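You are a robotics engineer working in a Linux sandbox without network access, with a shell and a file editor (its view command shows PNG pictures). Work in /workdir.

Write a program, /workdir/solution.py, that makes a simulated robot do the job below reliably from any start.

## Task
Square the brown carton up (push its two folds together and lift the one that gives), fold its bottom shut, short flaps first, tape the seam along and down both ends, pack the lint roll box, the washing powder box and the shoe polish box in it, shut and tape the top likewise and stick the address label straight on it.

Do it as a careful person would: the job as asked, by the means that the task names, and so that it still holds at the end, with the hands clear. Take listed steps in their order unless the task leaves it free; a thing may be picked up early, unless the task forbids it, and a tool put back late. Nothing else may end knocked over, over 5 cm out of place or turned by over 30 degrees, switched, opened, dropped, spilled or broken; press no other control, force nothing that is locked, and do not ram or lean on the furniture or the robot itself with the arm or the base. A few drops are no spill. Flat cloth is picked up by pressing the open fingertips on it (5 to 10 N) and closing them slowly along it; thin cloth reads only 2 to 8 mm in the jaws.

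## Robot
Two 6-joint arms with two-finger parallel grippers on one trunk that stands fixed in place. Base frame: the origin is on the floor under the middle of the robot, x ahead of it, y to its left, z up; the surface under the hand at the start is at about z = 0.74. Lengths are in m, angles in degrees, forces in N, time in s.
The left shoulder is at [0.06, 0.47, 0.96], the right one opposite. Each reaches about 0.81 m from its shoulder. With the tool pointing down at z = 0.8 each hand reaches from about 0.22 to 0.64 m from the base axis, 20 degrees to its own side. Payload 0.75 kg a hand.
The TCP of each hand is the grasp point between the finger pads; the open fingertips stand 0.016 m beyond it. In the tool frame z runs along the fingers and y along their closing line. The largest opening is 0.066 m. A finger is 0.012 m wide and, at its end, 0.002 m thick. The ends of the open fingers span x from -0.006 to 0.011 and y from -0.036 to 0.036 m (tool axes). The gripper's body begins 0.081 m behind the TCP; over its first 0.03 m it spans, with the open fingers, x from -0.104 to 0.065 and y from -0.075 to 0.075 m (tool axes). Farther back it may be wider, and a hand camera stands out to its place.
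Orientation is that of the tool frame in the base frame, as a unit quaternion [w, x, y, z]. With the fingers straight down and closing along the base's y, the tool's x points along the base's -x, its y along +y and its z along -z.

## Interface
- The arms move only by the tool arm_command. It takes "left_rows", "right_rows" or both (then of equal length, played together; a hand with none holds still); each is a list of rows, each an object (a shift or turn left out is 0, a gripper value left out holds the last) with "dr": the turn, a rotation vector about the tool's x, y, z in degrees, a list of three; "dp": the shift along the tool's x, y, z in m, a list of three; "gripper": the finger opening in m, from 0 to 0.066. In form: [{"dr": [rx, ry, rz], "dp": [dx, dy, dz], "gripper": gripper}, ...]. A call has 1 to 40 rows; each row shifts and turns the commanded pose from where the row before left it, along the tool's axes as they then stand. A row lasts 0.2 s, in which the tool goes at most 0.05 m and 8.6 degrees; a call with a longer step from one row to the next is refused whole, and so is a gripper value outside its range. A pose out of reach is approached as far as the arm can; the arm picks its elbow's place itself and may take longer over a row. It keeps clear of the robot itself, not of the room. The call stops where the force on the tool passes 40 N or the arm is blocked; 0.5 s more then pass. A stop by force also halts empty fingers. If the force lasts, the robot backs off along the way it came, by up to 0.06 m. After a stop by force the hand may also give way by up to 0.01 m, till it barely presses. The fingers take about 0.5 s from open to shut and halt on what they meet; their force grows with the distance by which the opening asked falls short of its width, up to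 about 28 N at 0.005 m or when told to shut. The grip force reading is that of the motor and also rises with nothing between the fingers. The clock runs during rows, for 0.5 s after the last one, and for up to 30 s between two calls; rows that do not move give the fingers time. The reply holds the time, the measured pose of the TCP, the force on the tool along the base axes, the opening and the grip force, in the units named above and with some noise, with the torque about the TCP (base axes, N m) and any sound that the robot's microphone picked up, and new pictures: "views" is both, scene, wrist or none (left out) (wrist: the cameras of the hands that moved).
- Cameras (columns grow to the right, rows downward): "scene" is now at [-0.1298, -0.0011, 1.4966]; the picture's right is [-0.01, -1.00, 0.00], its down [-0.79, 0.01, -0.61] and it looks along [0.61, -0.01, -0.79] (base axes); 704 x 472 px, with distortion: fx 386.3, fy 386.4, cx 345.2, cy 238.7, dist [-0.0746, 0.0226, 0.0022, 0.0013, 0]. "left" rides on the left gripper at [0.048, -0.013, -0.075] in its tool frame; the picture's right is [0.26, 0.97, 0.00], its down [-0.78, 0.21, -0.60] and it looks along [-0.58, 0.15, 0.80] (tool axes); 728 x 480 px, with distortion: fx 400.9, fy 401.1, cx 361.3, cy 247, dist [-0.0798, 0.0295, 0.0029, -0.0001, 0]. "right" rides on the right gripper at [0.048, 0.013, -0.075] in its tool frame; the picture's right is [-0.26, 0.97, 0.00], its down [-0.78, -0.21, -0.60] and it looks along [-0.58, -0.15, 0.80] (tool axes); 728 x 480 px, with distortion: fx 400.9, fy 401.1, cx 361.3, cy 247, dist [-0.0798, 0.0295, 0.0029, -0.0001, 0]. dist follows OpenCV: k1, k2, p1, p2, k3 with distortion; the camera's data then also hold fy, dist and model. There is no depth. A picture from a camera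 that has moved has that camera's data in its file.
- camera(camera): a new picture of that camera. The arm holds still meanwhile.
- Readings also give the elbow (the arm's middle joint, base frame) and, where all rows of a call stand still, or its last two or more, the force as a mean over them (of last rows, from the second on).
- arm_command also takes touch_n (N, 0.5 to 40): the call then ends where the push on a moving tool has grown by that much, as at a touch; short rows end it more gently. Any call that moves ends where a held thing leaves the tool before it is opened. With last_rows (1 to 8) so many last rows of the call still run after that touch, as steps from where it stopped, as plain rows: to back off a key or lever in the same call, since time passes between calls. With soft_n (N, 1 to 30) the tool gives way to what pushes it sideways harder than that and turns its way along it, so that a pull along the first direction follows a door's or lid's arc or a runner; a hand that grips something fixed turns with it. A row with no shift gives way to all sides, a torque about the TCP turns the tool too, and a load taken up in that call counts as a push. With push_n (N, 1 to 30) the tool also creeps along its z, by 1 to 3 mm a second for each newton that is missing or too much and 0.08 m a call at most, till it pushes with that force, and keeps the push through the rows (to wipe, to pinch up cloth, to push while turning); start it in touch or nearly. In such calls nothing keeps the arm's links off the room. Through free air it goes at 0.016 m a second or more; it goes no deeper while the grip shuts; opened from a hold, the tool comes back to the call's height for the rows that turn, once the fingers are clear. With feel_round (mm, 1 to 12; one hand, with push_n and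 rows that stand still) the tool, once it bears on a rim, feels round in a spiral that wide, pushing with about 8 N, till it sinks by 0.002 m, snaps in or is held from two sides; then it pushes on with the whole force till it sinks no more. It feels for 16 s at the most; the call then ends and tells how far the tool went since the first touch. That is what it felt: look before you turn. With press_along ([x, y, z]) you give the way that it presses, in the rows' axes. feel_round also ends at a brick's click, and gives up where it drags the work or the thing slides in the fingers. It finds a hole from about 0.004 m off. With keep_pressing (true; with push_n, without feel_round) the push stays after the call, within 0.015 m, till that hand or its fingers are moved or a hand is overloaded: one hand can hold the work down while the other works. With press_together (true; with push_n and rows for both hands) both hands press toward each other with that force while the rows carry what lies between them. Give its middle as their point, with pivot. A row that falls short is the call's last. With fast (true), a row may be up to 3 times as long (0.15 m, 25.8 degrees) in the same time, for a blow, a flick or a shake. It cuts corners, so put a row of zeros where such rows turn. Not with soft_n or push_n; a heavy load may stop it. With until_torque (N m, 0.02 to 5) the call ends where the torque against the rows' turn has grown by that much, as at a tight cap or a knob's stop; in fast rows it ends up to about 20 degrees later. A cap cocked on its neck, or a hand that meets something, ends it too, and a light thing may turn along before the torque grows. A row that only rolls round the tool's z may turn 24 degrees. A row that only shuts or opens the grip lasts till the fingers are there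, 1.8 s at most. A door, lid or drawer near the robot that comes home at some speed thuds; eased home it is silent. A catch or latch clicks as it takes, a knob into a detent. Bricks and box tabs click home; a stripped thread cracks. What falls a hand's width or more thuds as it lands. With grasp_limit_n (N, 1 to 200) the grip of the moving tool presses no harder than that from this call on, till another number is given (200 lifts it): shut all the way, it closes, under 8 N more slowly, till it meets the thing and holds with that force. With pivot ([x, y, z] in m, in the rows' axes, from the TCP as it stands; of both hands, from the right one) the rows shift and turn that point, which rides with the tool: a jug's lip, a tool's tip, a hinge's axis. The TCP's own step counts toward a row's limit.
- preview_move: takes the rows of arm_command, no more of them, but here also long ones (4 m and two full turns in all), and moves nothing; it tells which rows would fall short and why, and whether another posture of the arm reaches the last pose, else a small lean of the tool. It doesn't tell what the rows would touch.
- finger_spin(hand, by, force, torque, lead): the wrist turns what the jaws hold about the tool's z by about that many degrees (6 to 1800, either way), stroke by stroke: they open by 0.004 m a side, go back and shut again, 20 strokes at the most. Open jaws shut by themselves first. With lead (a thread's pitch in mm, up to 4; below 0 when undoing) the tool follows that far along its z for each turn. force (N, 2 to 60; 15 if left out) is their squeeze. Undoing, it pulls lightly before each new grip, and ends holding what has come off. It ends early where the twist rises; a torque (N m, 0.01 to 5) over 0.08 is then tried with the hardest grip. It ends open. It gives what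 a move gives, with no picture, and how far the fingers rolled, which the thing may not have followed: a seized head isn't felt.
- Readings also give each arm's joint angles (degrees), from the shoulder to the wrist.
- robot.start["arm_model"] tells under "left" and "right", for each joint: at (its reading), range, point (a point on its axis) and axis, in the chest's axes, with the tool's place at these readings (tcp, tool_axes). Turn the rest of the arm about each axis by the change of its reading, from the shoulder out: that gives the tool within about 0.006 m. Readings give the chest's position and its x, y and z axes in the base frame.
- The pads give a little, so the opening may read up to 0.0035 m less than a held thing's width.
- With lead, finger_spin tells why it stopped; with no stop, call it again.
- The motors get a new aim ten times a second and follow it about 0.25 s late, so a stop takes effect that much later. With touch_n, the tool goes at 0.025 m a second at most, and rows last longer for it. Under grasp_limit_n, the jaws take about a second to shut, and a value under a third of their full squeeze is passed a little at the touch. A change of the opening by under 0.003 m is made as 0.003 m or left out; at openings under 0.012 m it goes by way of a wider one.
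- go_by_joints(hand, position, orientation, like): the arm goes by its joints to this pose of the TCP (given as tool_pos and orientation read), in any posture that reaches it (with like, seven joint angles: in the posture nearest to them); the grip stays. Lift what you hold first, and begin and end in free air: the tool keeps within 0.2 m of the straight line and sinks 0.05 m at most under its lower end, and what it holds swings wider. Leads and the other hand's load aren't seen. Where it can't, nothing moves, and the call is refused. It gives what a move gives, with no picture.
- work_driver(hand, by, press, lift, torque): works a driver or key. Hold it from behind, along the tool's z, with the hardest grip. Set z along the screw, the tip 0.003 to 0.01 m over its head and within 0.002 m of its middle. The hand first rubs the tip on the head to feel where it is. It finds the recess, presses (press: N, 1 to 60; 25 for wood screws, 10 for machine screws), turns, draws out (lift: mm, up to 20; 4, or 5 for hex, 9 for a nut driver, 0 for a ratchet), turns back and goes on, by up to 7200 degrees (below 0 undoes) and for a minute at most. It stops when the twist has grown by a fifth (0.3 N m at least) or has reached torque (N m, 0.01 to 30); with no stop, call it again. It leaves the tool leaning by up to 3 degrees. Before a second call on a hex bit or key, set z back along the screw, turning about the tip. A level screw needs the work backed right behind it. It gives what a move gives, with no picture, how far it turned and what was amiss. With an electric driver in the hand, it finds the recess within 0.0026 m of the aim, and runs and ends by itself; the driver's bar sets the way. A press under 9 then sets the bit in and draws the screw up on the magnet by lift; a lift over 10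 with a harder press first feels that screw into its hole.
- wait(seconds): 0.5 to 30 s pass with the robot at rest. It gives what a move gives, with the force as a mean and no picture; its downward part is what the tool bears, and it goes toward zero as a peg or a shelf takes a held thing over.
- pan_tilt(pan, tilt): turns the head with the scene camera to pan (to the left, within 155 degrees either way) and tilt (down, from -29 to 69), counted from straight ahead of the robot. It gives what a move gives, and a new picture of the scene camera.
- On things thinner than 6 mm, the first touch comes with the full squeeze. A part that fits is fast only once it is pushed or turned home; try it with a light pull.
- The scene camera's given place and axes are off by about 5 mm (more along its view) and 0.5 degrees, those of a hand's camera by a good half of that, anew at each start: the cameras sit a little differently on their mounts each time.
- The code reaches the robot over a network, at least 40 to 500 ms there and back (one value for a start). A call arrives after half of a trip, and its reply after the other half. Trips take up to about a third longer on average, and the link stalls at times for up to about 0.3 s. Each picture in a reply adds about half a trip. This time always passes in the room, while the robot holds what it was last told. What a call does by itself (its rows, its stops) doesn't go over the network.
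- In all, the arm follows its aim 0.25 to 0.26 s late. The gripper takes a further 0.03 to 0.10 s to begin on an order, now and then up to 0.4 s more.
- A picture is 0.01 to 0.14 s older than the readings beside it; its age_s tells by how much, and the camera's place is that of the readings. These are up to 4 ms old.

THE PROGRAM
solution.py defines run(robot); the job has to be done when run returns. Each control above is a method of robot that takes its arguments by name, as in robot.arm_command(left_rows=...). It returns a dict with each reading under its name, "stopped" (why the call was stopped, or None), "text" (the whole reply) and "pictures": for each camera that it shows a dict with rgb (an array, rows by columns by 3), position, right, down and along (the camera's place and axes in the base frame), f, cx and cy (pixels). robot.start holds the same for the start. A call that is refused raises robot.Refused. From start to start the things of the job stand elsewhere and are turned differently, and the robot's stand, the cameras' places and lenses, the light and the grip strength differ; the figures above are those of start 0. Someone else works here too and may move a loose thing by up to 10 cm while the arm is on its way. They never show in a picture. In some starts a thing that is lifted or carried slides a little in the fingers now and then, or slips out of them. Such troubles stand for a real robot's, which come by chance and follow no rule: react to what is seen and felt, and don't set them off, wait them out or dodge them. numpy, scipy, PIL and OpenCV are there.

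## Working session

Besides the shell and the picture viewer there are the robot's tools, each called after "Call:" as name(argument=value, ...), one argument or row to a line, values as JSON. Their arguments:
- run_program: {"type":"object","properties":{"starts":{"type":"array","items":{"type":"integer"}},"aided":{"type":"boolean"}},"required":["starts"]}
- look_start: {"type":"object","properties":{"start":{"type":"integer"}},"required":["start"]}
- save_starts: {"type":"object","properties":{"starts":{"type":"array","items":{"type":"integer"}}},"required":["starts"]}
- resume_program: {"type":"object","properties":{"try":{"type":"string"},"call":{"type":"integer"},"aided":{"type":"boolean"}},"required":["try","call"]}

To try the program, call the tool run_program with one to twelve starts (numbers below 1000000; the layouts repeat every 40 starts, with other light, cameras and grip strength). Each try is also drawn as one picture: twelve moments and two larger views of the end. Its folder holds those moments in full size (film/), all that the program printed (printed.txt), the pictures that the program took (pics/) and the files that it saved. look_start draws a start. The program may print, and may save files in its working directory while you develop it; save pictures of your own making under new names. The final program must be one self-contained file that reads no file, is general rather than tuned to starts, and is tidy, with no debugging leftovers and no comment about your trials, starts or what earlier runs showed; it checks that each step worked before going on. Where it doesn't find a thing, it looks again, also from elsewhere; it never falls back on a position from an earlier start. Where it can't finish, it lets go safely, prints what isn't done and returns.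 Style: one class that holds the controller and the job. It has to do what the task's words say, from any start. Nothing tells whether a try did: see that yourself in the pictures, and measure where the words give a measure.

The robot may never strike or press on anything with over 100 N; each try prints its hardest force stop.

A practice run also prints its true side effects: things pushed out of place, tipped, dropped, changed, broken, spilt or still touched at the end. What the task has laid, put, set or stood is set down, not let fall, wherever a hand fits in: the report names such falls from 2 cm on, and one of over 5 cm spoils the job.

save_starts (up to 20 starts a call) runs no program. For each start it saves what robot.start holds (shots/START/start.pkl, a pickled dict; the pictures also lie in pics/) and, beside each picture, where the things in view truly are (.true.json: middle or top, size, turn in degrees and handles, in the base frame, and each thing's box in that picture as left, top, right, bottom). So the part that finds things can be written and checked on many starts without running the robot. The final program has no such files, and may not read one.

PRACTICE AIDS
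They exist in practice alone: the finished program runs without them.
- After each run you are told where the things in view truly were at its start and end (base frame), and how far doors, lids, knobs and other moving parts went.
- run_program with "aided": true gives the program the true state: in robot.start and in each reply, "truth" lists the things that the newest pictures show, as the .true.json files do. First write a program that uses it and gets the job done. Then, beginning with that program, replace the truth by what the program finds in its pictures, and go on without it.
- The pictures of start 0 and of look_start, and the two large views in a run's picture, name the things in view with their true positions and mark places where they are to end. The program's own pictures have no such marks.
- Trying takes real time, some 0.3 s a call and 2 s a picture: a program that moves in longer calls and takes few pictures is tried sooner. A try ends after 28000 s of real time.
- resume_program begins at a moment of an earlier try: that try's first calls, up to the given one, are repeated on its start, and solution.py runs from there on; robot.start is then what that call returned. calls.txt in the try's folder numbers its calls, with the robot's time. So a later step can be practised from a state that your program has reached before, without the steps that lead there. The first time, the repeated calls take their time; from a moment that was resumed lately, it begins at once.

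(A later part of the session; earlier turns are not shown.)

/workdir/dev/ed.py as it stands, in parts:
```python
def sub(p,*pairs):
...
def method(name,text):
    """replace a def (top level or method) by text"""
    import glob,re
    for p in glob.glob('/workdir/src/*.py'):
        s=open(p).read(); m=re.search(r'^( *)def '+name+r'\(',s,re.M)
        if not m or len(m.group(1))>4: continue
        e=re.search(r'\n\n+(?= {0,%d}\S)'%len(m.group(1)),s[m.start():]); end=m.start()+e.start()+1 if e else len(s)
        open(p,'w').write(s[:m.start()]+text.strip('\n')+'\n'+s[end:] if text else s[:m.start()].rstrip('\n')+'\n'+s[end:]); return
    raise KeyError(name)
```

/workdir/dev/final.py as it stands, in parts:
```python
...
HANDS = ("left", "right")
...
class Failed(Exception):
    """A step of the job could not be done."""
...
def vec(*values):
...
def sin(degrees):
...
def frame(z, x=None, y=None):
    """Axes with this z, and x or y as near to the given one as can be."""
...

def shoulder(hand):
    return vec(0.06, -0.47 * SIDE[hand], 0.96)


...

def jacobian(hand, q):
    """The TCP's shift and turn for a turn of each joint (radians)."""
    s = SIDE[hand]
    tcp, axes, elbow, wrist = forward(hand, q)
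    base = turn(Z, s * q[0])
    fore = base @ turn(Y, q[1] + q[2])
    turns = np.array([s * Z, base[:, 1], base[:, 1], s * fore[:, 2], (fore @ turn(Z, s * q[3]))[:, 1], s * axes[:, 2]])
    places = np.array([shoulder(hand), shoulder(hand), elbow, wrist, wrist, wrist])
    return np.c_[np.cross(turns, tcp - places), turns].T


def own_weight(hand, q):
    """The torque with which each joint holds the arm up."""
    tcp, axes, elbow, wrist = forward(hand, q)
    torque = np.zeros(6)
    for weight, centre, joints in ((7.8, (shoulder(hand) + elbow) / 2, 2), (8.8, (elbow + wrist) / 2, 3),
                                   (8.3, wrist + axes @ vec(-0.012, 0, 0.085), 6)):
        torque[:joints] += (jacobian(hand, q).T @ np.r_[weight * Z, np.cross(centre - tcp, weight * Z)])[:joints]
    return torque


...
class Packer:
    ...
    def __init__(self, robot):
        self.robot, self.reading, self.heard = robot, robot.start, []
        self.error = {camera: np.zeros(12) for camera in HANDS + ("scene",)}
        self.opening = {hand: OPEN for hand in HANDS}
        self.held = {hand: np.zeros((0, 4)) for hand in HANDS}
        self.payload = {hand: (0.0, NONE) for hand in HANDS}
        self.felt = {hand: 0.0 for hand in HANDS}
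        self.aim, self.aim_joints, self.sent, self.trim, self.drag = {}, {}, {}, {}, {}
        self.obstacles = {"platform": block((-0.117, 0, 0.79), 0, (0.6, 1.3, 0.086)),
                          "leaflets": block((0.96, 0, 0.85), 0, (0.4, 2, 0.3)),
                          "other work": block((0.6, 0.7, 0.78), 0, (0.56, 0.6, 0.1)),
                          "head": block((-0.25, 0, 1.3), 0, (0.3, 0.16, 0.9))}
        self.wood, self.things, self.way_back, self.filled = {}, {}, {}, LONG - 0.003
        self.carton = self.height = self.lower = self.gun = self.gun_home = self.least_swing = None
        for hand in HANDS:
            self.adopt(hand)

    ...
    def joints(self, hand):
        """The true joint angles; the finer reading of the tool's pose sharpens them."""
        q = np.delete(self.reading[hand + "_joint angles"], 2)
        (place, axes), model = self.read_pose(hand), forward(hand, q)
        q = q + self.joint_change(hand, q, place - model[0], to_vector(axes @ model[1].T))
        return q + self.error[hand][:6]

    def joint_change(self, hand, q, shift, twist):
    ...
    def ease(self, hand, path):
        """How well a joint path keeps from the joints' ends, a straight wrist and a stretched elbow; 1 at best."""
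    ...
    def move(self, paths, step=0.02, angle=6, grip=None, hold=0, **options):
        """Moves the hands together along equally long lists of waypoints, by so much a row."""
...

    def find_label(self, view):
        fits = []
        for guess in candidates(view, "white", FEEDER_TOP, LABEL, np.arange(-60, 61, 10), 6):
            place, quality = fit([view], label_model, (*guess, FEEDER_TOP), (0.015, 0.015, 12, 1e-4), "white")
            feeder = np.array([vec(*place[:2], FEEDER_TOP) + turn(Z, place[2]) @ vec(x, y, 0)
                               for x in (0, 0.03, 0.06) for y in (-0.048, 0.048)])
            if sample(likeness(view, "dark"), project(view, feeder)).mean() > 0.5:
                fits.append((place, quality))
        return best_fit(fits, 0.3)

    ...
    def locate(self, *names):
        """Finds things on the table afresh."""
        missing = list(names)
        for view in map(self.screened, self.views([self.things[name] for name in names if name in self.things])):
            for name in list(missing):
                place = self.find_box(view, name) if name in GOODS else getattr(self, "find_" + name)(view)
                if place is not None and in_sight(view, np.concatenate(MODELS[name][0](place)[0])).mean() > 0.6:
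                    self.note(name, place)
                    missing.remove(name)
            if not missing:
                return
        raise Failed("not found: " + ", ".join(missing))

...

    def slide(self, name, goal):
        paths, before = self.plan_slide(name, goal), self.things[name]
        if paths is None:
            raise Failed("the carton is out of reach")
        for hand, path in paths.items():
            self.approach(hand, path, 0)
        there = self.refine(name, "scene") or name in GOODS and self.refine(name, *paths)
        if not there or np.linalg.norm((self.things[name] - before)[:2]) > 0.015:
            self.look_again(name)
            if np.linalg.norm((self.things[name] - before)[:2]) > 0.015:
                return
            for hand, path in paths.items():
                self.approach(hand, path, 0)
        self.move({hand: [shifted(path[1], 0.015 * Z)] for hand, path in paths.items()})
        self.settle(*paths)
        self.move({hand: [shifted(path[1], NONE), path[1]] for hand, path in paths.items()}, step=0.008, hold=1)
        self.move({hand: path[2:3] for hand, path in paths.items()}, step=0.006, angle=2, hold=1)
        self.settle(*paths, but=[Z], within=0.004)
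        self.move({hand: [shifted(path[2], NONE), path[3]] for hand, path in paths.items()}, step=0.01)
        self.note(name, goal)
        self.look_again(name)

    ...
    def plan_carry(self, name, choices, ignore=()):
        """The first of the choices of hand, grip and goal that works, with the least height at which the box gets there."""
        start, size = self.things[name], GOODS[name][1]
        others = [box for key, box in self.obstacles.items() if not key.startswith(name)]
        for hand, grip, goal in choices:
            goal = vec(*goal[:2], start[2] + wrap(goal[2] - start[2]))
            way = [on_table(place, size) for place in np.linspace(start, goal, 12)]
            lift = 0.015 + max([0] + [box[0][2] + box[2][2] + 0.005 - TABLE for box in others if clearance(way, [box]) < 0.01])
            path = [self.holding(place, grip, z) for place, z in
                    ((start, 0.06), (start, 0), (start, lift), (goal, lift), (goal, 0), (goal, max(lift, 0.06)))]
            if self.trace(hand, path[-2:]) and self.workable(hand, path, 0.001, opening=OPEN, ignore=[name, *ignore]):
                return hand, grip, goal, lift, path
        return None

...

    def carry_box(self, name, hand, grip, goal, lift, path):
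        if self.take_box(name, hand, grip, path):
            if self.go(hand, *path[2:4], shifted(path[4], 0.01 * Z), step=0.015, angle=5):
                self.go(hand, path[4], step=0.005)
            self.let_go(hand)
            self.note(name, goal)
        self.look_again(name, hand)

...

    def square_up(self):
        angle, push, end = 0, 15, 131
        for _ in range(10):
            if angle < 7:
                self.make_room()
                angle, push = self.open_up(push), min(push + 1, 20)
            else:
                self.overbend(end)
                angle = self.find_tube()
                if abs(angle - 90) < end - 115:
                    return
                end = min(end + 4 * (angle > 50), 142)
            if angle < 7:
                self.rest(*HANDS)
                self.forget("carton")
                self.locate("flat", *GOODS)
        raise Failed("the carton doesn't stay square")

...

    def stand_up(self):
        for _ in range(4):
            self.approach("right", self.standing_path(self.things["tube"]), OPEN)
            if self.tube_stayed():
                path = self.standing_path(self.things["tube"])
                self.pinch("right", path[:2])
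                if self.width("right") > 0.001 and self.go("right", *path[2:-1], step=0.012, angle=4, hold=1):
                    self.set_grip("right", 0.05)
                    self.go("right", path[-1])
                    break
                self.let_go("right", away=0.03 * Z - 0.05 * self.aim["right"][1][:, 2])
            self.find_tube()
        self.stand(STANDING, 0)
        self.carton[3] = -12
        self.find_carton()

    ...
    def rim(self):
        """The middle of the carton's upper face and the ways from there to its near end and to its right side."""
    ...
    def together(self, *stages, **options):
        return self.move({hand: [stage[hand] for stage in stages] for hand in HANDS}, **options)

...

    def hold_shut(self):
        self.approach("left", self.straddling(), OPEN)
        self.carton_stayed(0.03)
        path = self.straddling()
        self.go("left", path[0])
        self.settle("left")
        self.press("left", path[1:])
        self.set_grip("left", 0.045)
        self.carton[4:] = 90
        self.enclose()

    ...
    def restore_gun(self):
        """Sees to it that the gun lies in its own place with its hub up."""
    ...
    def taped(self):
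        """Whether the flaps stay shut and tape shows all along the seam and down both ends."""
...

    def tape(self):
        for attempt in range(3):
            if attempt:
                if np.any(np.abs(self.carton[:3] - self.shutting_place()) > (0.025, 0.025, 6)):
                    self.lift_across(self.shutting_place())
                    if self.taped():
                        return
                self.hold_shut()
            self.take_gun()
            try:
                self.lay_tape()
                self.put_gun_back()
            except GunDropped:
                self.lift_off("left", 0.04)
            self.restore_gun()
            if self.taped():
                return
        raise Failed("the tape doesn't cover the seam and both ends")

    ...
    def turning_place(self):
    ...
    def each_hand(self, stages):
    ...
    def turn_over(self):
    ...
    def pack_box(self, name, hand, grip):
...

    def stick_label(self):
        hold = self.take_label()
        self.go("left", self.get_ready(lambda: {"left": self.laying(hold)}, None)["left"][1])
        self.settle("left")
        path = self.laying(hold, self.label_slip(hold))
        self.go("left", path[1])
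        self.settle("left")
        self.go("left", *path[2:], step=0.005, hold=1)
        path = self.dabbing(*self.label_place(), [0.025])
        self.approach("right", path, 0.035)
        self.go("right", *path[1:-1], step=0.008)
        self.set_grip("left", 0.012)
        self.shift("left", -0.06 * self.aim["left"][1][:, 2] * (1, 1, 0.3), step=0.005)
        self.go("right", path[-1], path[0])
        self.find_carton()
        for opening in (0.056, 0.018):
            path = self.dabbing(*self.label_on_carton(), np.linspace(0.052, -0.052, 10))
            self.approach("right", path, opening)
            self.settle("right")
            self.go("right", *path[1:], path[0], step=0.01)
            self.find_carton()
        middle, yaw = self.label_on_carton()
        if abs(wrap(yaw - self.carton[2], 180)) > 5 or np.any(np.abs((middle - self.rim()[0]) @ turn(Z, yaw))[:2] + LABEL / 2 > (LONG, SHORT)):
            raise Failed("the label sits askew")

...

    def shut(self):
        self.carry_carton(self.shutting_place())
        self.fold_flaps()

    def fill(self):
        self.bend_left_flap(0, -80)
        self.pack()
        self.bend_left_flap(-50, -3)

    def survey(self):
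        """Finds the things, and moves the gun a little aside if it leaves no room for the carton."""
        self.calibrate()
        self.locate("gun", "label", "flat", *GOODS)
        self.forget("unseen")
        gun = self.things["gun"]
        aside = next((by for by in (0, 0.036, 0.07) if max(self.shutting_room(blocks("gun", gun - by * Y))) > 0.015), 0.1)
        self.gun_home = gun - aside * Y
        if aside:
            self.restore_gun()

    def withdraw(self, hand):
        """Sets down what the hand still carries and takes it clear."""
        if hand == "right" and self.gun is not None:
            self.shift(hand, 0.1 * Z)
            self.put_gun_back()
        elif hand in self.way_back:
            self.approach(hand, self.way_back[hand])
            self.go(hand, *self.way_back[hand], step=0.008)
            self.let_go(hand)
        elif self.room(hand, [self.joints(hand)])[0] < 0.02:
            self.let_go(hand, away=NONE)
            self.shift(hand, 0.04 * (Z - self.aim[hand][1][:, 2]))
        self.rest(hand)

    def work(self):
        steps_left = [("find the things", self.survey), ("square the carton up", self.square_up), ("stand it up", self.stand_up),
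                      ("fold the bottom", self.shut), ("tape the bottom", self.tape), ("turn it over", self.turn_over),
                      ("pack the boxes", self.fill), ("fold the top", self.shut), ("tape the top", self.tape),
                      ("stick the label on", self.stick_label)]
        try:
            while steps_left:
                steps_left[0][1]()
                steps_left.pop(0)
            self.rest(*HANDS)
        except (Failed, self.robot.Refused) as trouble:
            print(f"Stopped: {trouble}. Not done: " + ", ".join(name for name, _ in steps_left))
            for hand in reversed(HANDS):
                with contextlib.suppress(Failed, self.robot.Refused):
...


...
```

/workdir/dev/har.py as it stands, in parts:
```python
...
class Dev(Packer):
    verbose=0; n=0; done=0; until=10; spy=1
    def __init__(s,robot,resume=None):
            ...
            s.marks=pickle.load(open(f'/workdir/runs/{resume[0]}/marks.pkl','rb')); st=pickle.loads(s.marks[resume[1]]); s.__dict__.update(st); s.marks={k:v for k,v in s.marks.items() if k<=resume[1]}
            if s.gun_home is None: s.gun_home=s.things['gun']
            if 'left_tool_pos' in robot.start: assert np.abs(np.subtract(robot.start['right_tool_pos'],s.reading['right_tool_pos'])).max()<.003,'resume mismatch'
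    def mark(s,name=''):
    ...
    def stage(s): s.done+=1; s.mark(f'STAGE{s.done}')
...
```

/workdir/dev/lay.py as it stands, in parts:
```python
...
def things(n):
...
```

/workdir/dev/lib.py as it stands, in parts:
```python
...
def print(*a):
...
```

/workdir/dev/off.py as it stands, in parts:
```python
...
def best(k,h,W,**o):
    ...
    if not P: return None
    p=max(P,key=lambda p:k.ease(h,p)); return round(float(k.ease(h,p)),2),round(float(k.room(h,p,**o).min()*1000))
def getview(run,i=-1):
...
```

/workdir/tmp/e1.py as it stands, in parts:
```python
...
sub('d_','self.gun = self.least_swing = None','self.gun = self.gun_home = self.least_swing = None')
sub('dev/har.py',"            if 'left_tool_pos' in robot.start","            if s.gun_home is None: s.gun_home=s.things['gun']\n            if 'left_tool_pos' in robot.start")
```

```bash
cd /workdir && cat src/j_pack.py; sed -n 1,58p src/b_see.py; cat dev/build.sh
```

```text
    # Turning the carton over

    def at_ends(self, place, height, force=0.0, gap=0.0, roll=None):
        """Waypoints that hold the carton by its end walls. Given a roll, the right fingers are open to turn it."""
        centre, along = vec(*place[:2], TABLE + height), heading(place[2])
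        if roll is None:
            left, right = slanting(-along, 50), slanting(along, -25)
        else:
            left, right = slanting(-along, 8, 78), turn(along, 25 - roll) @ frame(along - 0.14 * cos(roll) * Z, x=Z)
        return {hand: at(centre - SIDE[hand] * along * (LONG + gap), axes, TIP, SIDE[hand] * along * force)
                for hand, axes in zip(HANDS, (left, right))}

    def turning(self, start, goal):
        """The stages in which the hands take the carton off its top flaps and set it on its bottom."""
        low, high = 0.072, 2 * WALL + FLAP - 0.072
        return ([self.at_ends(start, high + lift, force, gap, 0)
                 for lift, force, gap in ((0.04, 0, 0.025), (0, 0, 0.012), (0, 0, 0), (0, SQUEEZE, 0), (0.025, SQUEEZE, 0))]
                + [self.at_ends(goal, 0.02 + SHORT * sin(roll) + max(high * cos(roll), -low * cos(roll)), SQUEEZE, 0, roll)
                   for roll in (15, 35, 60, 120, 150, 180)]
                + [self.at_ends(goal, low + lift, force, gap, 180)
                   for lift, force, gap in ((0, SQUEEZE, 0), (0, 0, 0), (0, 0, 0.015), (0.05, 0, 0.03))])

    def turning_place(self):
        fixed = self.blocks_of("gun", "label")

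        def merit(place):
            hands = np.concatenate([placed(hand_spheres(OPEN), stage[hand]) for stage in self.turning(place, place) for hand in HANDS])
            room = min(clearance(fixed, [on_table(place, (2 * LONG, 0.24, 0.1))]), *(gap_to(hands, box) for box in fixed))
            return min(room, 0.022) - np.linalg.norm((place - PACKING) * (0.06, 0.06, 0.0003))

        for place in sorted((PACKING + (0, y, yaw) for y in np.linspace(-0.09, 0.06, 11) for yaw in range(-12, 19, 6)), key=merit)[::-1]:
            if all(self.trace(hand, path) for stages in (self.turning(place, place), self.lifting(place))
                   for hand, path in self.each_hand(stages).items()):
                return place
        raise Failed("there is no room to turn the carton over")

    def packing_place(self):
        def merit(place):
            room = clearance(self.blocks_of("gun", "label"), [on_table(place, (2 * LONG, 2 * SHORT, 0.1))])
            return min(room, 0.015) - np.linalg.norm((place - PACKING) * (0.1, 0.25, 0.0003))

        return max((PACKING + (x, y, yaw) for x in (0, -0.015, -0.03) for y in np.linspace(0, -0.05, 6) for yaw in (0, 8, 15)), key=merit)

    def each_hand(self, stages):
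        return {hand: [stage[hand] for stage in stages] for hand in HANDS}

    def lifting(self, goal):
        """The stages in which the hands carry the shut carton between them to a goal."""
        half = (0.06, 0, 0.03), (0.02, 0, 0.012), (0.02, 0, 0), (0.02, SQUEEZE, 0), (0.032, SQUEEZE, 0)
        return [self.at_ends(place, self.height - TABLE + lift, force, gap) for place, order in ((self.carton, half), (goal, half[::-1]))
                for lift, force, gap in order]

    def lift_across(self, goal):
        self.get_ready(lambda: self.each_hand(self.lifting(goal)), 0)
        stages = self.lifting(goal)
        self.together(*stages[:2])
        self.settle(*HANDS, within=0.004)
        self.together(*stages[2:6], step=0.008, angle=4); self.peek()
        self.together(*stages[6:], step=0.008); self.peek()
        self.carton[:3] = goal
        self.enclose()

    def fetch_boxes(self, zones):
        """Takes away the boxes that lie in the zones, or would be hard to reach while the carton is packed."""
        for name in GOODS:
            if name in self.boxes_in(zones) or self.things[name][1] > -0.08:
                for _ in range(5):
                    if not self.move_box(name, *itertools.product((zones, []), (PACKING_LEANS, LEANS))):
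                        break
        self.clear(zones)

    def turn_over(self):
        goal = self.turning_place()
        zones = [on_table(self.packing_place(), (0.24, 0.225, 0.18), (0, -0.028)), on_table(goal, (0.24, 0.27, 0.01)),
                 on_table(goal, (0.21, 0.17, 0.01), (-0.215, -0.01))]
        self.fetch_boxes(zones); self.mark("fetched")
        self.lift_across(goal); self.mark("across")
        if not self.clear(zones):
            raise Failed("a box is in the way of turning the carton")
        self.get_ready(lambda: self.each_hand(self.turning(self.carton, goal)), 0, OPEN)
        stages = self.turning(self.carton, goal)
        self.together(*stages[:2])
        self.settle(*HANDS)
        self.together(*stages[2:5], step=0.006); self.peek()
        self.together(*stages[5:8], step=0.01, angle=5); self.peek()
        self.together(*stages[8:11], step=0.01, angle=5); self.peek()
        self.together(*stages[11:], step=0.006); self.peek()
        self.stand(goal, 90)
        self.find_carton()
        self.centre_carton(0.01)

    def centre_carton(self, within=0.018):
        """Brings the open carton to the place for packing if it has strayed from there."""
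        if np.any(np.abs(self.carton[:3] - self.packing_place()) > vec(1.2, 1, 500) * within):
            self.carry_carton(self.packing_place())
            self.let_go("right", 0.05)
            self.find_carton()

    def bend_left_flap(self, start, angle):
        """Bends the far long flap out of the hand's way or back up, while the left hand holds the carton."""
        def plan():
            axes = sloping(heading(self.carton[2] - 5), 60 if angle < start else 42)
            hold = at(self.on_flap(RIGHT, 0, 0.03, 0.02), sloping(heading(self.carton[2] + 180), 78), NONE)
            path = []
            for share, via in zip(np.linspace(0.3, 1, 6), np.linspace(start, angle, 6)):
                force = share * self.on_flap(LEFT, via, 0, clear=1) - share * self.on_flap(LEFT, via, 0)
                path.append(at(self.on_flap(LEFT, via, 0.058, 0.01, -0.003), axes, TIP, 8 * force) if angle < start else
                            at(self.on_flap(LEFT, via, FLAP, -0.01, 0.006), axes, NONE, -2.3 * force))
            first = shifted(path[0], 0.015 * np.sign(start - angle) * self.rim()[2])
            last = shifted(path[-2], 0.015 * np.sign(start - angle) * self.rim()[2] + 0.07 * Z)
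            return {"left": [shifted(hold, 0.09 * Z), hold, *(loaded(hold, -waypoint[2][:3] * (1, 1, 0) - 4 * Z) for waypoint in path), hold],
                    "right": [shifted(first, 0.05 * Z), first, *path, last]}

        paths = self.get_ready(plan, 0.045, 0)
        self.pinch("left", paths["left"][:2])
        self.go("right", *paths["right"][:2])
        self.settle("right")
        self.move({hand: path[2:-1] for hand, path in paths.items()}, step=0.006, hold=1); self.peek()
        if angle > start:
            self.settle("right", within=0.003, rounds=2); self.peek()
        self.move({hand: path[-1:] for hand, path in paths.items()}, step=0.008); self.peek()
        self.let_go("left", 0.045, 0.09 * Z)
        self.carton[4 + LEFT] = -46 if angle < start else -8
        self.enclose()
        self.find_carton()

    # Packing. The boxes go in crosswise, side by side from the near end on, which leaves the far flap room to swing.

    def stowing(self, name, grip, stages):
        """Waypoints that hold a box at places along the carton, lifted over its floor and tilted toward its near end."""
        middle, along, right = self.rim()
        yaw, path = self.carton[2] + 90 * np.sign(grip[1][0, 0]), []
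        for slot, lift, tilt in stages:
            centre = vec(*(middle + along * slot - right * min(0.017, 0.066 - GOODS[name][1][0] / 2))[:2], TABLE + FLOOR + lift)
            place, axes, _ = self.holding((*centre[:2], yaw), grip, FLOOR + lift)
            edge, swing = centre - np.sign(tilt) * along * GOODS[name][1][1] / 2, turn(-right, tilt)
            path.append(at(edge + swing @ (place - edge), swing @ axes, NONE))
        return path

    def way_in(self, name, hand, grip):
        """The waypoints from over the carton to the first free slot (five of them) and out again."""
        slot = min(0.045, self.filled - 0.012 - GOODS[name][1][1] / 2)
        entry = min(slot - 0.018, 0.02)
        first, last = np.interp((entry, slot), *TILTS)
        return self.stowing(name, grip, [
            (0, 0.19, 16 * SIDE[hand]), (entry, 0.08, first), (entry, 0.02, first), (slot, 0.005, last), (slot, -0.003, last),
            (slot - 0.04 * sin(last), 0.04, last), (0, 0.08, 0), (0, 0.18, 16 * SIDE[hand])])

    def packed_at(self, name):
        """Where along the carton a box lies in it, if it does."""
        colour, size = GOODS[name]
        self.find_carton()
        grid, like = from_above(self.look(), colour, TABLE + FLOOR + size[2])
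        s, t, _ = ((grid[like > 0] - self.carton[:3]) @ turn(Z, self.carton[2])).T
        s = s[(np.abs(s) < LONG) & (np.abs(t) < SHORT)]; log("packed", name, len(s), len(s) and np.percentile(s, (8, 92))); self.say(name)
        return np.percentile(s, (8, 92)).mean() if len(s) > 25 else None

    def lower_in(self, name, hand, grip):
        """Sets the held box down in the first free slot, farther back if it comes to rest on its neighbour."""
        for _ in range(3):
            path = self.way_in(name, hand, grip)
            if not self.go(hand, path[1], step=0.012):
                break
            self.settle(hand)
            self.go(hand, *path[2:4], step=0.008, angle=3)
            self.go(hand, loaded(path[4], -3.5 * Z), step=0.003, hold=1); self.peek(name); log("above", self.pose(hand)[0] - path[4][0])
            if self.pose(hand)[0][2] < path[4][0][2] + 0.012:
                break
            self.filled -= 0.012
        self.let_go(hand, GOODS[name][1][1] + 0.01, NONE)
        self.go(hand, *path[5:-1], step=0.008, angle=4)
        self.go(hand, path[-1])

    def pack_box(self, name, hand, grip):
        if self.take_box(name, hand, grip, [self.holding(self.things[name], grip, lift) for lift in (0.06, 0)]):
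            self.shift(hand, 0.06 * Z); self.mark("held")
            path = self.get_ready(lambda: {hand: self.way_in(name, hand, grip)}, None)[hand]
            if self.width(hand) > 0.03:
                self.go(hand, path[0], step=0.012)
                self.lower_in(name, hand, grip)
                slot = self.packed_at(name)
                if slot is not None:
                    del self.things[name]
                    return self.close_ranks(name, slot)
            self.let_go(hand, away=NONE)
        self.look_again(name, hand)

    def advance(self, name):
        """Packs a box, or brings it to where it can be taken better; false if neither can be done yet."""
        for hand, grip in self.box_grips(name, self.things[name], PACKING_LEANS):
            if self.trace(hand, self.way_in(name, hand, grip)):
                self.pack_box(name, hand, grip)
                return True
        return self.move_box(name, ([], PACKING_LEANS), ([], LEANS))

    def pack(self):
        for _ in range(18):
            waiting = [name for name in GOODS if name in self.things]
            if not waiting:
                return
            if not any(map(self.advance, waiting)):
                self.rest(*HANDS)
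                self.locate(*waiting)
                if not any(map(self.advance, waiting)):
                    break
            self.mark("pack")
        raise Failed("the boxes can't be packed")

    def close_ranks(self, name, slot):
        """Pushes a box toward the near end, with two fingertips so that it stays square, while the left hand backs the carton."""
        def plan():
            middle, along, right = self.rim()
            point, stages = vec(*(middle - right * 0.015)[:2], TABLE + 0.026), []
            first, last = max(slot - width / 2 - 0.026, -0.085), self.filled - width - 0.009
            for s, z, force in ((-0.02, 0.18, 0), (first, 0.07, 0), (first, 0, 0), (last, 0, 3), (last - 0.02, 0.01, 0),
                                (-0.03, 0.08, 0), (-0.02, 0.18, 0)):
                tilt = np.interp(s, (-0.085, -0.03, 0, 0.06), (-22, 0, 12, 27))
                axes = turn(-right, tilt) @ frame(-Z - 0.05 * right, x=-along)
                stages.append({"right": at(point + along * (s - z * sin(tilt)) + z * Z, axes, force=force * along),
                               "left": self.at_ends(self.carton, 0.072 + z / 4, force, z / 6, 180)["left"]})
            return dict(reversed(self.each_hand(stages).items()))

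        width = GOODS[name][1][1]
        for _ in range(3):
            self.centre_carton()
            paths = self.get_ready(plan, 0.045, 0)
            self.move({hand: path[:2] for hand, path in paths.items()})
            self.settle(*HANDS)
            self.move({hand: path[2:4] for hand, path in paths.items()}, step=0.008, angle=3, hold=1); self.peek(*GOODS)
            self.move({hand: path[4:-1] for hand, path in paths.items()}, step=0.008, angle=4)
            self.move({hand: path[-1:] for hand, path in paths.items()})
            slot = self.packed_at(name)
            if slot is None:
                raise Failed(f"the {name} doesn't lie flat in the carton")
            if slot + width / 2 > self.filled - 0.007:
                break
        self.filled = min(self.filled - width, slot - width / 2 + 0.002); log("filled", self.filled, slot)


def log_colour(rgb):
    """Log ratios of red to green and green to blue, and the log brightness."""
    level = np.log(cv2.GaussianBlur(rgb.astype(np.float32), (0, 0), 0.6) + 6)
    return np.stack([level[..., 0] - level[..., 1], level[..., 1] - level[..., 2], level.mean(-1)], -1)


def sample(image, pixels):
    if len(pixels) == 0:
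        return np.zeros(pixels.shape[:-1] + image.shape[2:])
    flat = np.asarray(pixels, np.float32).reshape(len(pixels), -1, 2)
    values = cv2.remap(image, flat[..., 0], flat[..., 1], cv2.INTER_LINEAR, borderMode=cv2.BORDER_REPLICATE)
    return values.reshape(pixels.shape[:-1] + image.shape[2:])


def in_sight(view, points, faces=()):
    """Which points lie in the picture with no arm, no screen and none of the faces before them."""
    pixels, rays = project(view, points), points - view["place"]
    seen = (pixels > 3).all(1) & (pixels < np.array(view["rgb"].shape[1::-1]) - 4).all(1)
    length = np.linalg.norm(rays, axis=1)
    rays = rays / length[:, None]
    spheres = np.concatenate(view["arms"])
    spheres = spheres[np.linalg.norm(spheres[:, :3] - view["place"], axis=1) > spheres[:, 3] + 0.012]
    centres = spheres[:, :3] - view["place"]
    along = rays @ centres.T
    seen &= ~(((centres**2).sum(1) - along**2 < spheres[:, 3]**2) & (along > 0) & (along < length[:, None])).any(1)
    for face in [*view["screens"], *faces]:
        normal = np.cross(face[1] - face[0], face[2] - face[1])
        reach = ((face[0] - view["place"]) @ normal) / (rays @ normal + 1e-15)
        hits = view["place"] + rays * reach[:, None]
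        inward = np.cross(normal, np.roll(face, -1, 0) - face)
        seen &= ~((hits @ inward.T > (inward * face).sum(1)).all(1) & (reach > 0) & (reach < length - 0.004))
    return seen


def wood_colour(views):
    """The table's colour in one camera's pictures, against which all other colours are judged."""
    points = np.random.default_rng(0).random((3000, 3)) * (0.45, 0.9, 0) + (0.24, -0.5, TABLE)
    colours = np.concatenate([sample(log_colour(v["rgb"]), project(v, points))[in_sight(v, points)] for v in views])
    return np.median(colours[colours[:, 2] > np.percentile(colours[:, 2], 55)], 0)


def likeness(view, colour):
    """How much each pixel has a colour, from 0 to 1."""
    a, b, light = np.moveaxis(view["colour"], -1, 0)
    ramps = {"card": lambda: ((a + 0.045 * light - 0.022) / 0.035, (0.3 - a + b) / 0.1),
             "green": lambda: ((-a - 0.14) / 0.12, (b + 0.2) / 0.1),
             "blue": lambda: ((-a - b - 0.5) / 0.15, (-b - 0.25) / 0.1),
             "red": lambda: ((a - 0.2) / 0.15, (a - b - 0.25) / 0.15),
             "gun": lambda: ((a - 0.17) / 0.1, (a + b - 0.3) / 0.15),
             "white": lambda: ((-a - b - 0.12) / 0.1, (light + 0.6) / 0.25, (a + 0.3) / 0.1, (b + 0.42) / 0.1),
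             "dark": lambda: ((-light - 0.5) / 0.25, (-a - b - 0.15) / 0.12)}[colour]()
    return np.clip(np.min(ramps, 0), 0, 1).astype(np.float32)


def outline(view, faces):
    mask = np.zeros(view["rgb"].shape[:2], np.uint8)
#!/bin/bash
cd /workdir; cat src/[a-z]_*.py > dev/job.py
python - <<'P'
import re
H=r'(log|self\.(peek|peek_gun|mark|say|gun_truth|check|skip|stage|trace_back))\('
o=[re.sub(r'; '+H+'.*','',l) for l in open('/workdir/dev/job.py') if not re.match(r'\s*'+H,l)]
open('/workdir/dev/final.py','w').write(''.join(o)); compile(''.join(o),'final','exec')
P
```

```bash
cd /workdir && dev/build.sh && python - <<'E'
import ast,re,collections
s=open('dev/final.py').read(); t=ast.parse(s)
names=collections.Counter()
for n in ast.walk(t):
    if isinstance(n,ast.Name) and isinstance(n.ctx,ast.Load): names[n.id]+=1
    if isinstance(n,ast.Attribute) and isinstance(n.ctx,ast.Load): names[n.attr]+=1
for n in ast.walk(t):
    if isinstance(n,ast.FunctionDef):
        if not names[n.name]: print('unused def',n.name)
        loads={m.id for m in ast.walk(n) if isinstance(m,ast.Name) and isinstance(m.ctx,ast.Load)}
        st={m.id for m in ast.walk(n) if isinstance(m,ast.Name) and isinstance(m.ctx,ast.Store)}|{a.arg for a in n.args.args+n.args.kwonlyargs}
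        u=st-loads-{'_','self'}
        if u: print('unused in',n.name,u)
        if n.args.args and n.args.args[0].arg=='self' and 'self' not in loads: print('no self',n.name)
for n in t.body:
    if isinstance(n,ast.Assign):
        for m in ast.walk(n):
            if isinstance(m,ast.Name) and isinstance(m.ctx,ast.Store) and not names[m.id]: print('unused const',m.id)
L=s.split('\n'); print(len(L),[(k,sum(len(l)>k for l in L)) for k in (120,130,135,140)])
print([n.name for n in ast.walk(t) if isinstance(n,ast.FunctionDef) and not ast.get_docstring(n) and n.end_lineno-n.lineno>6])
E
grep -n "STAGE10\|fallen" runs/184_start73/log.txt | cut -c1-200 | tail -4; grep -n "^err" runs/184_start73/log.txt
```

```text
unused def run
unused def __init__
no self joint_change
unused in ease {'hand'}
no self ease
unused def find_flat
no self find_flat
unused def find_label
no self find_label
unused def find_gun
no self find_gun
no self holding
unused in carry_box {'lift'}
no self shutting_room
no self at_folds
no self standing_path
unused in crease_far_flap {'middle'}
no self at_ends
no self each_hand
no self at_label
no self dabbing
unused in plan {'middle'}
unused const _
2389 [(120, 112), (130, 34), (135, 20), (140, 11)]
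['gun_shape', 'model', '__init__', 'call', 'find_label', 'slide', 'square_up', 'stand_up', 'hold_shut', 'tape', 'turning_place', 'lift_across', 'turn_over', 'pack_box', 'pack', 'stick_label', 'work', 'plan', 'plan']
121:fallen ((array([ 0.419, -0.298,  4.447]), 0), np.float64(0.43941439605437627)) ((array([ 0.419, -0.298,  4.25 ]), 0), np.float64(0.438078531185014)) ((array([ 0.423, -0.312,  9.401]), 90), np.floa
176:fallen ((array([ 0.415, -0.298,  4.52 ]), 0), np.float64(0.43602717987722)) ((array([ 0.416, -0.298,  4.546]), 0), np.float64(0.43407361914168646)) ((array([ 0.42 , -0.311,  9.596]), 90), np.float
354:fallen ((array([ 0.416, -0.299,  4.892]), 0), np.float64(0.4371535111375351)) ((array([ 0.416, -0.299,  4.839]), 0), np.float64(0.4332414976558856)) ((array([ 0.413, -0.298, 16.809]), -90), np.flo
379:== mark 1008 STAGE10 t=1889
1:err gun 1,2,0 labe -1,-2,-1 flat -1,0,2 lint -0,-1,-1 wash -2,-2,2 shoe -2,-1,-2
```

```bash
cd /workdir && python - <<'E'
import sys,re,glob; sys.path.insert(0,'dev')
from ed import *
method('joint_change',''); method('ease',''); method('each_hand','')
for p in glob.glob('src/*.py'):
    s=open(p).read()
    s=re.sub(r'self\.ease\((hand|"right"|"left"), ','ease(',s).replace('self.joint_change(','joint_change(').replace('self.each_hand(','each_hand(')
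    open(p,'w').write(s)
sub('a_','''def own_weight(hand, q):''','''def joint_change(hand, q, shift, twist):
    """The small turn of the joints that shifts and turns the tool by so much."""
    scale = vec(1, 1, 1, 0.2, 0.2, 0.2)
    slopes = jacobian(hand, q) * scale[:, None]
    return np.linalg.solve(slopes.T @ slopes + 4e-4 * np.eye(6), slopes.T @ (np.r_[np.degrees(shift), twist] * scale))


def own_weight(hand, q):''','''def jacobian(hand, q):''','''def ease(path):
    """How well a joint path keeps from the joints' ends, a straight wrist and a stretched elbow; 1 at best."""
    return min(1, min(map(margin, path)) / 15, np.abs(path[:, 4]).min() / 25, (path[:, 2].min() - 20) / 25)


def jacobian(hand, q):''','''def shoulder(hand):''','''def each_hand(stages):
    """Each hand's list of waypoints, from stages that hold one for both."""
    return {hand: [stage[hand] for stage in stages] for hand in HANDS}


def shoulder(hand):''')
sub('h_','''        return self.move({hand: [stage[hand] for stage in stages] for hand in HANDS}, **options)''','''        return self.move(each_hand(stages), **options)''',
'''            middle, along, right = self.rim()
            axes = frame(-right * sin(12)''','''            _, along, right = self.rim()
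            axes = frame(-right * sin(12)''',
'''    def hold_shut(self):
''','''    def hold_shut(self):
        """Presses both long flaps shut with the left hand and draws them together."""
''')
sub('f_','return hand, grip, goal, lift, path','return hand, grip, goal, path','def carry_box(self, name, hand, grip, goal, lift, path)','def carry_box(self, name, hand, grip, goal, path)',
'''"""The first of the choices of hand, grip and goal that works, with the least height at which the box gets there."""''','''"""The first of the choices of hand, grip and goal that works, with the lowest path on which the box gets there."""''',
'''    def slide(self, name, goal):
''','''    def slide(self, name, goal):
        """Slides a box or the flat carton to a goal, unless it has been moved meanwhile, and measures it afresh."""
''','raise Failed("the carton is out of reach")','raise Failed("the flat carton is out of reach")')
sub('e_','''        missing = list(names)
''','''        missing, finders = list(names), {"flat": self.find_flat, "label": self.find_label, "gun": self.find_gun}
''','getattr(self, "find_" + name)(view)','finders[name](view)',
'''    def find_label(self, view):
''','''    def find_label(self, view):
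        """The white label that lies on a dark feeder."""
''')
sub('g_','''    def square_up(self):
''','''    def square_up(self):
        """Opens the flat carton and bends it, a little farther each time, till it stays square."""
''','''    def stand_up(self):
''','''    def stand_up(self):
        """Stands the squared carton on its top flaps."""
''')
sub('i_','''    def tape(self):
''','''    def tape(self):
        """Tapes the seam that the left hand holds shut, and once more if the strip leaves a gap."""
''')
sub('j_','''    def turning_place(self):
''','''    def turning_place(self):
        """The place nearest to that for packing at which the hands have room to turn the carton."""
''','''    def turn_over(self):
''','''    def turn_over(self):
        """Clears the table round the carton, turns it onto its taped bottom and brings it to the place for packing."""
''','''    def pack_box(self, name, hand, grip):
''','''    def pack_box(self, name, hand, grip):
        """Takes a box into the carton and pushes it up to the others; looks for it again if it doesn't arrive."""
''')
sub('k_','''    def stick_label(self):
''','''    def stick_label(self):
        """Lays the label on the carton, presses it down all over and checks that it sits straight."""
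''')
sub('l_','''        gun = self.things["gun"]
        aside''','''        gun = self.gun_found = self.things["gun"]
        aside''','''    def withdraw(self, hand):''','''    def return_gun(self):
        """Brings the gun back to where it was found, if the work has left it farther off."""
        if np.linalg.norm((self.things["gun"] - self.gun_found)[:2]) > 0.04:
            self.gun_home = self.gun_found - 0.01 * Y
            self.restore_gun()

    def withdraw(self, hand):''','''("stick the label on", self.stick_label)]''','''("stick the label on", self.stick_label), ("put the tape gun back", self.return_gun)]''',
'''    def work(self):
''','''    def work(self):
        """Does the steps in their order; where one can't be done, the hands let go and the rest is reported."""
''','except (Failed, self.robot.Refused) as trouble:','except Exception as trouble:',
'''    def shut(self):
''','''    def shut(self):
        """Folds the upper flaps in, at the place where the seam can be taped."""
''','''    def fill(self):
''','''    def fill(self):
        """Packs the boxes, with the far long flap bent out of the way meanwhile."""
''')
sub('d_','self.gun = self.gun_home = self.least_swing = None','self.gun = self.gun_home = self.gun_found = self.least_swing = None')
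sub('dev/har.py','until=10','until=11',"if s.gun_home is None: s.gun_home=s.things['gun']","if s.gun_home is None: s.gun_home=s.things['gun']\n            if s.gun_found is None: s.gun_found=s.gun_home")
sub('dev/off.py','k.ease(h,p)','ease(p)')
E
dev/build.sh; awk 'length>130{print FILENAME":"FNR": "$0}' dev/final.py; grep -n "middle, along, right = self.rim()" -A3 src/j_pack.py | head -20
```

```text
dev/final.py:596: SEAM = ((-0.16, 0.035, 15), (-0.16, TAIL, 18), (-0.126, 0.015, 18), (0, ON_TOP, 4), (0.11, ON_TOP, -45), (0.145, -0.006, -50), (0.145, -0.018, -63))
dev/final.py:811:         """Joint paths along waypoints within the joints' ranges: from a start, or with reach to spare for each bend of the wrist."""
dev/final.py:834:         return max(choices, key=lambda waypoints: min(enough, max((ease(path) for path in self.trace(hand, waypoints)), default=-9)))
dev/final.py:1019:         return view if self.carton is None else {**view, "screens": view["screens"] + carton_model(self.height, self.lower)(self.carton)[0]}
dev/final.py:1195:             if inverse(hand, low, 0.015) and self.workable(hand, [shifted(low, 0.06 * Z), low], least, opening=OPEN, ignore=[name], extra=zones):
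dev/final.py:1224:         for twists, spot, hand in itertools.product(((0, 35, -35), (70, -70, 105, -105)), spots, {hand: None for hand, _ in grips}):
dev/final.py:1227:                 if (np.linalg.norm(outward) < (0.6 if leans == PACKING_LEANS else 0.69) and clearance([on_table(goal, size)], others) > 0.025
dev/final.py:1297:         return sorted((name for name in GOODS if name in self.things and not self.lies_well(name, self.things[name], zones, None)),
dev/final.py:1310:         return [clearance(things, [on_table(place, size) for size in ((2 * LONG, 2 * SHORT, 0.1), (0.36, 0.07, 0.1))]) for place in SHUTTING]
dev/final.py:1322:                 for hand, lean, rise in (("left", max(10, angle - 50), (0.003 + 0.0001 * angle) * Z), ("right", 6, fold + 0.008 * Z))}
dev/final.py:1336:         return each_hand([self.at_folds(place, 0.014, 0.07)] + [self.at_folds(place, 0.014, 0.01, angle) for angle in (0, 25, 50, 72)])
dev/final.py:1339:         return each_hand([self.at_corners(tube, 0.012, 0.05), self.at_corners(tube, 0.012, 0.01), self.at_corners(goal, 0.012, 0.01)])
dev/final.py:1463:         self.go("left", *(shifted(self.aim["left"], out * along + up * Z) for out, up in ((0.01, 0.01), (0.03, 0.1), (0.14, 0.16))))
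dev/final.py:1464:         self.go("right", *(self.at_corners(vec(*tubes[-1, :3], angle), effort=1)["right"] for angle in np.linspace(100, end, 5)), step=0.008, hold=1)
dev/final.py:1574:         return vec(*self.carton[:2], self.height + WALL + 0.001), heading(self.carton[2]), heading(self.carton[2] + 90 + self.carton[3])
dev/final.py:1583:         return {"left": at(centre + along * (LONG - 0.002) + normal * 0.012, frame(-normal * sin(18) - Z * cos(18), x=right), NONE),
dev/final.py:1594:             return each_hand([self.at_short_flaps(*stage) for stage in ((self.carton, 0.06), (self.carton,), (place,), (place, 0.06))])
dev/final.py:1617:         hinge = middle + (out * (LONG - 0.002) - right * offset - 0.004 * Z if side < 2 else out * (SHORT - 0.002) + along * offset - 0.001 * Z)
dev/final.py:1624:         path = [at(self.on_flap(flap, angle, FLAP, offset), sloping(way, np.interp(angle, (-25, 0, 20, 60, 88), (-22, 0, 3, 18, 36))),
dev/final.py:1642:         self.go(hand, shifted(self.aim[hand], 0.02 * Z + 0.003 * back), shifted(self.aim[hand], height * Z + 0.03 * back), step=0.012)
dev/final.py:1689:         return self.easiest("left", [[shifted(hold, z * Z - t * right) for z, t in ((0.09, 0.014), (0.04, 0.014), (0.02, 0.004), (0, 0))]
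dev/final.py:1737:         self.held["right"], self.payload["right"] = placed(GUN_SPHERES, (origin, axes)), (4.0, origin + axes @ vec(0.02, -0.01, 0))
dev/final.py:1786:                 if self.refine("gun", "right", "scene") and self.raise_gun(self.gun_path(self.things["gun"], self.least_swing), self.least_swing):
dev/final.py:1840:         """The less the gun is swung in the jaws, the firmer they hold it: finds the least that lets the arm reach the whole seam."""
dev/final.py:1882:         hold = at(middle + 0.04 * along - 0.055 * right, sloping(heading(self.carton[2] + 124), 42), vec(0.011, 0, 0.016), -19 * Z)
dev/final.py:1886:         """Sticks the tape's end to the far wall and rolls it up over the edge; tells where along the seam the roller then stands."""
dev/final.py:1937:         lean = next((lean for lean in (-67, -65, -63, -61) if any(self.room("right", path, ignore=["carton"]).min() > 0.01 for path in self.trace(
dev/final.py:2032:             hands = np.concatenate([placed(hand_spheres(OPEN), stage[hand]) for stage in self.turning(place, place) for hand in HANDS])
dev/final.py:2036:         for place in sorted((PACKING + (0, y, yaw) for y in np.linspace(-0.09, 0.06, 11) for yaw in range(-12, 19, 6)), key=merit)[::-1]:
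dev/final.py:2047:         return max((PACKING + (x, y, yaw) for x in (0, -0.015, -0.03) for y in np.linspace(0, -0.05, 6) for yaw in (0, 8, 15)), key=merit)
dev/final.py:2052:         return [self.at_ends(place, self.height - TABLE + lift, force, gap) for place, order in ((self.carton, half), (goal, half[::-1]))
dev/final.py:2114:             return {"left": [shifted(hold, 0.09 * Z), hold, *(loaded(hold, -waypoint[2][:3] * (1, 1, 0) - 4 * Z) for waypoint in path), hold],
dev/final.py:2285:             hold = next((hold for hold in holds if self.workable("left", self.peeling(hold), 0.008, ignore=["label"], opening=0.035)
dev/final.py:2346:         if abs(wrap(yaw - self.carton[2], 180)) > 5 or np.any(np.abs((middle - self.rim()[0]) @ turn(Z, yaw))[:2] + LABEL / 2 > (LONG, SHORT)):
131:        middle, along, right = self.rim()
132-        yaw, path = self.carton[2] + 90 * np.sign(grip[1][0, 0]), []
133-        for slot, lift, tilt in stages:
134-            centre = vec(*(middle + along * slot - right * min(0.017, 0.066 - GOODS[name][1][0] / 2))[:2], TABLE + FLOOR + lift)
--
213:            middle, along, right = self.rim()
214-            point, stages = vec(*(middle - right * 0.015)[:2], TABLE + 0.026), []
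215-            first, last = max(slot - width / 2 - 0.026, -0.085), self.filled - width - 0.009
216-            for s, z, force in ((-0.02, 0.18, 0), (first, 0.07, 0), (first, 0, 0), (last, 0, 3), (last - 0.02, 0.01, 0),
```

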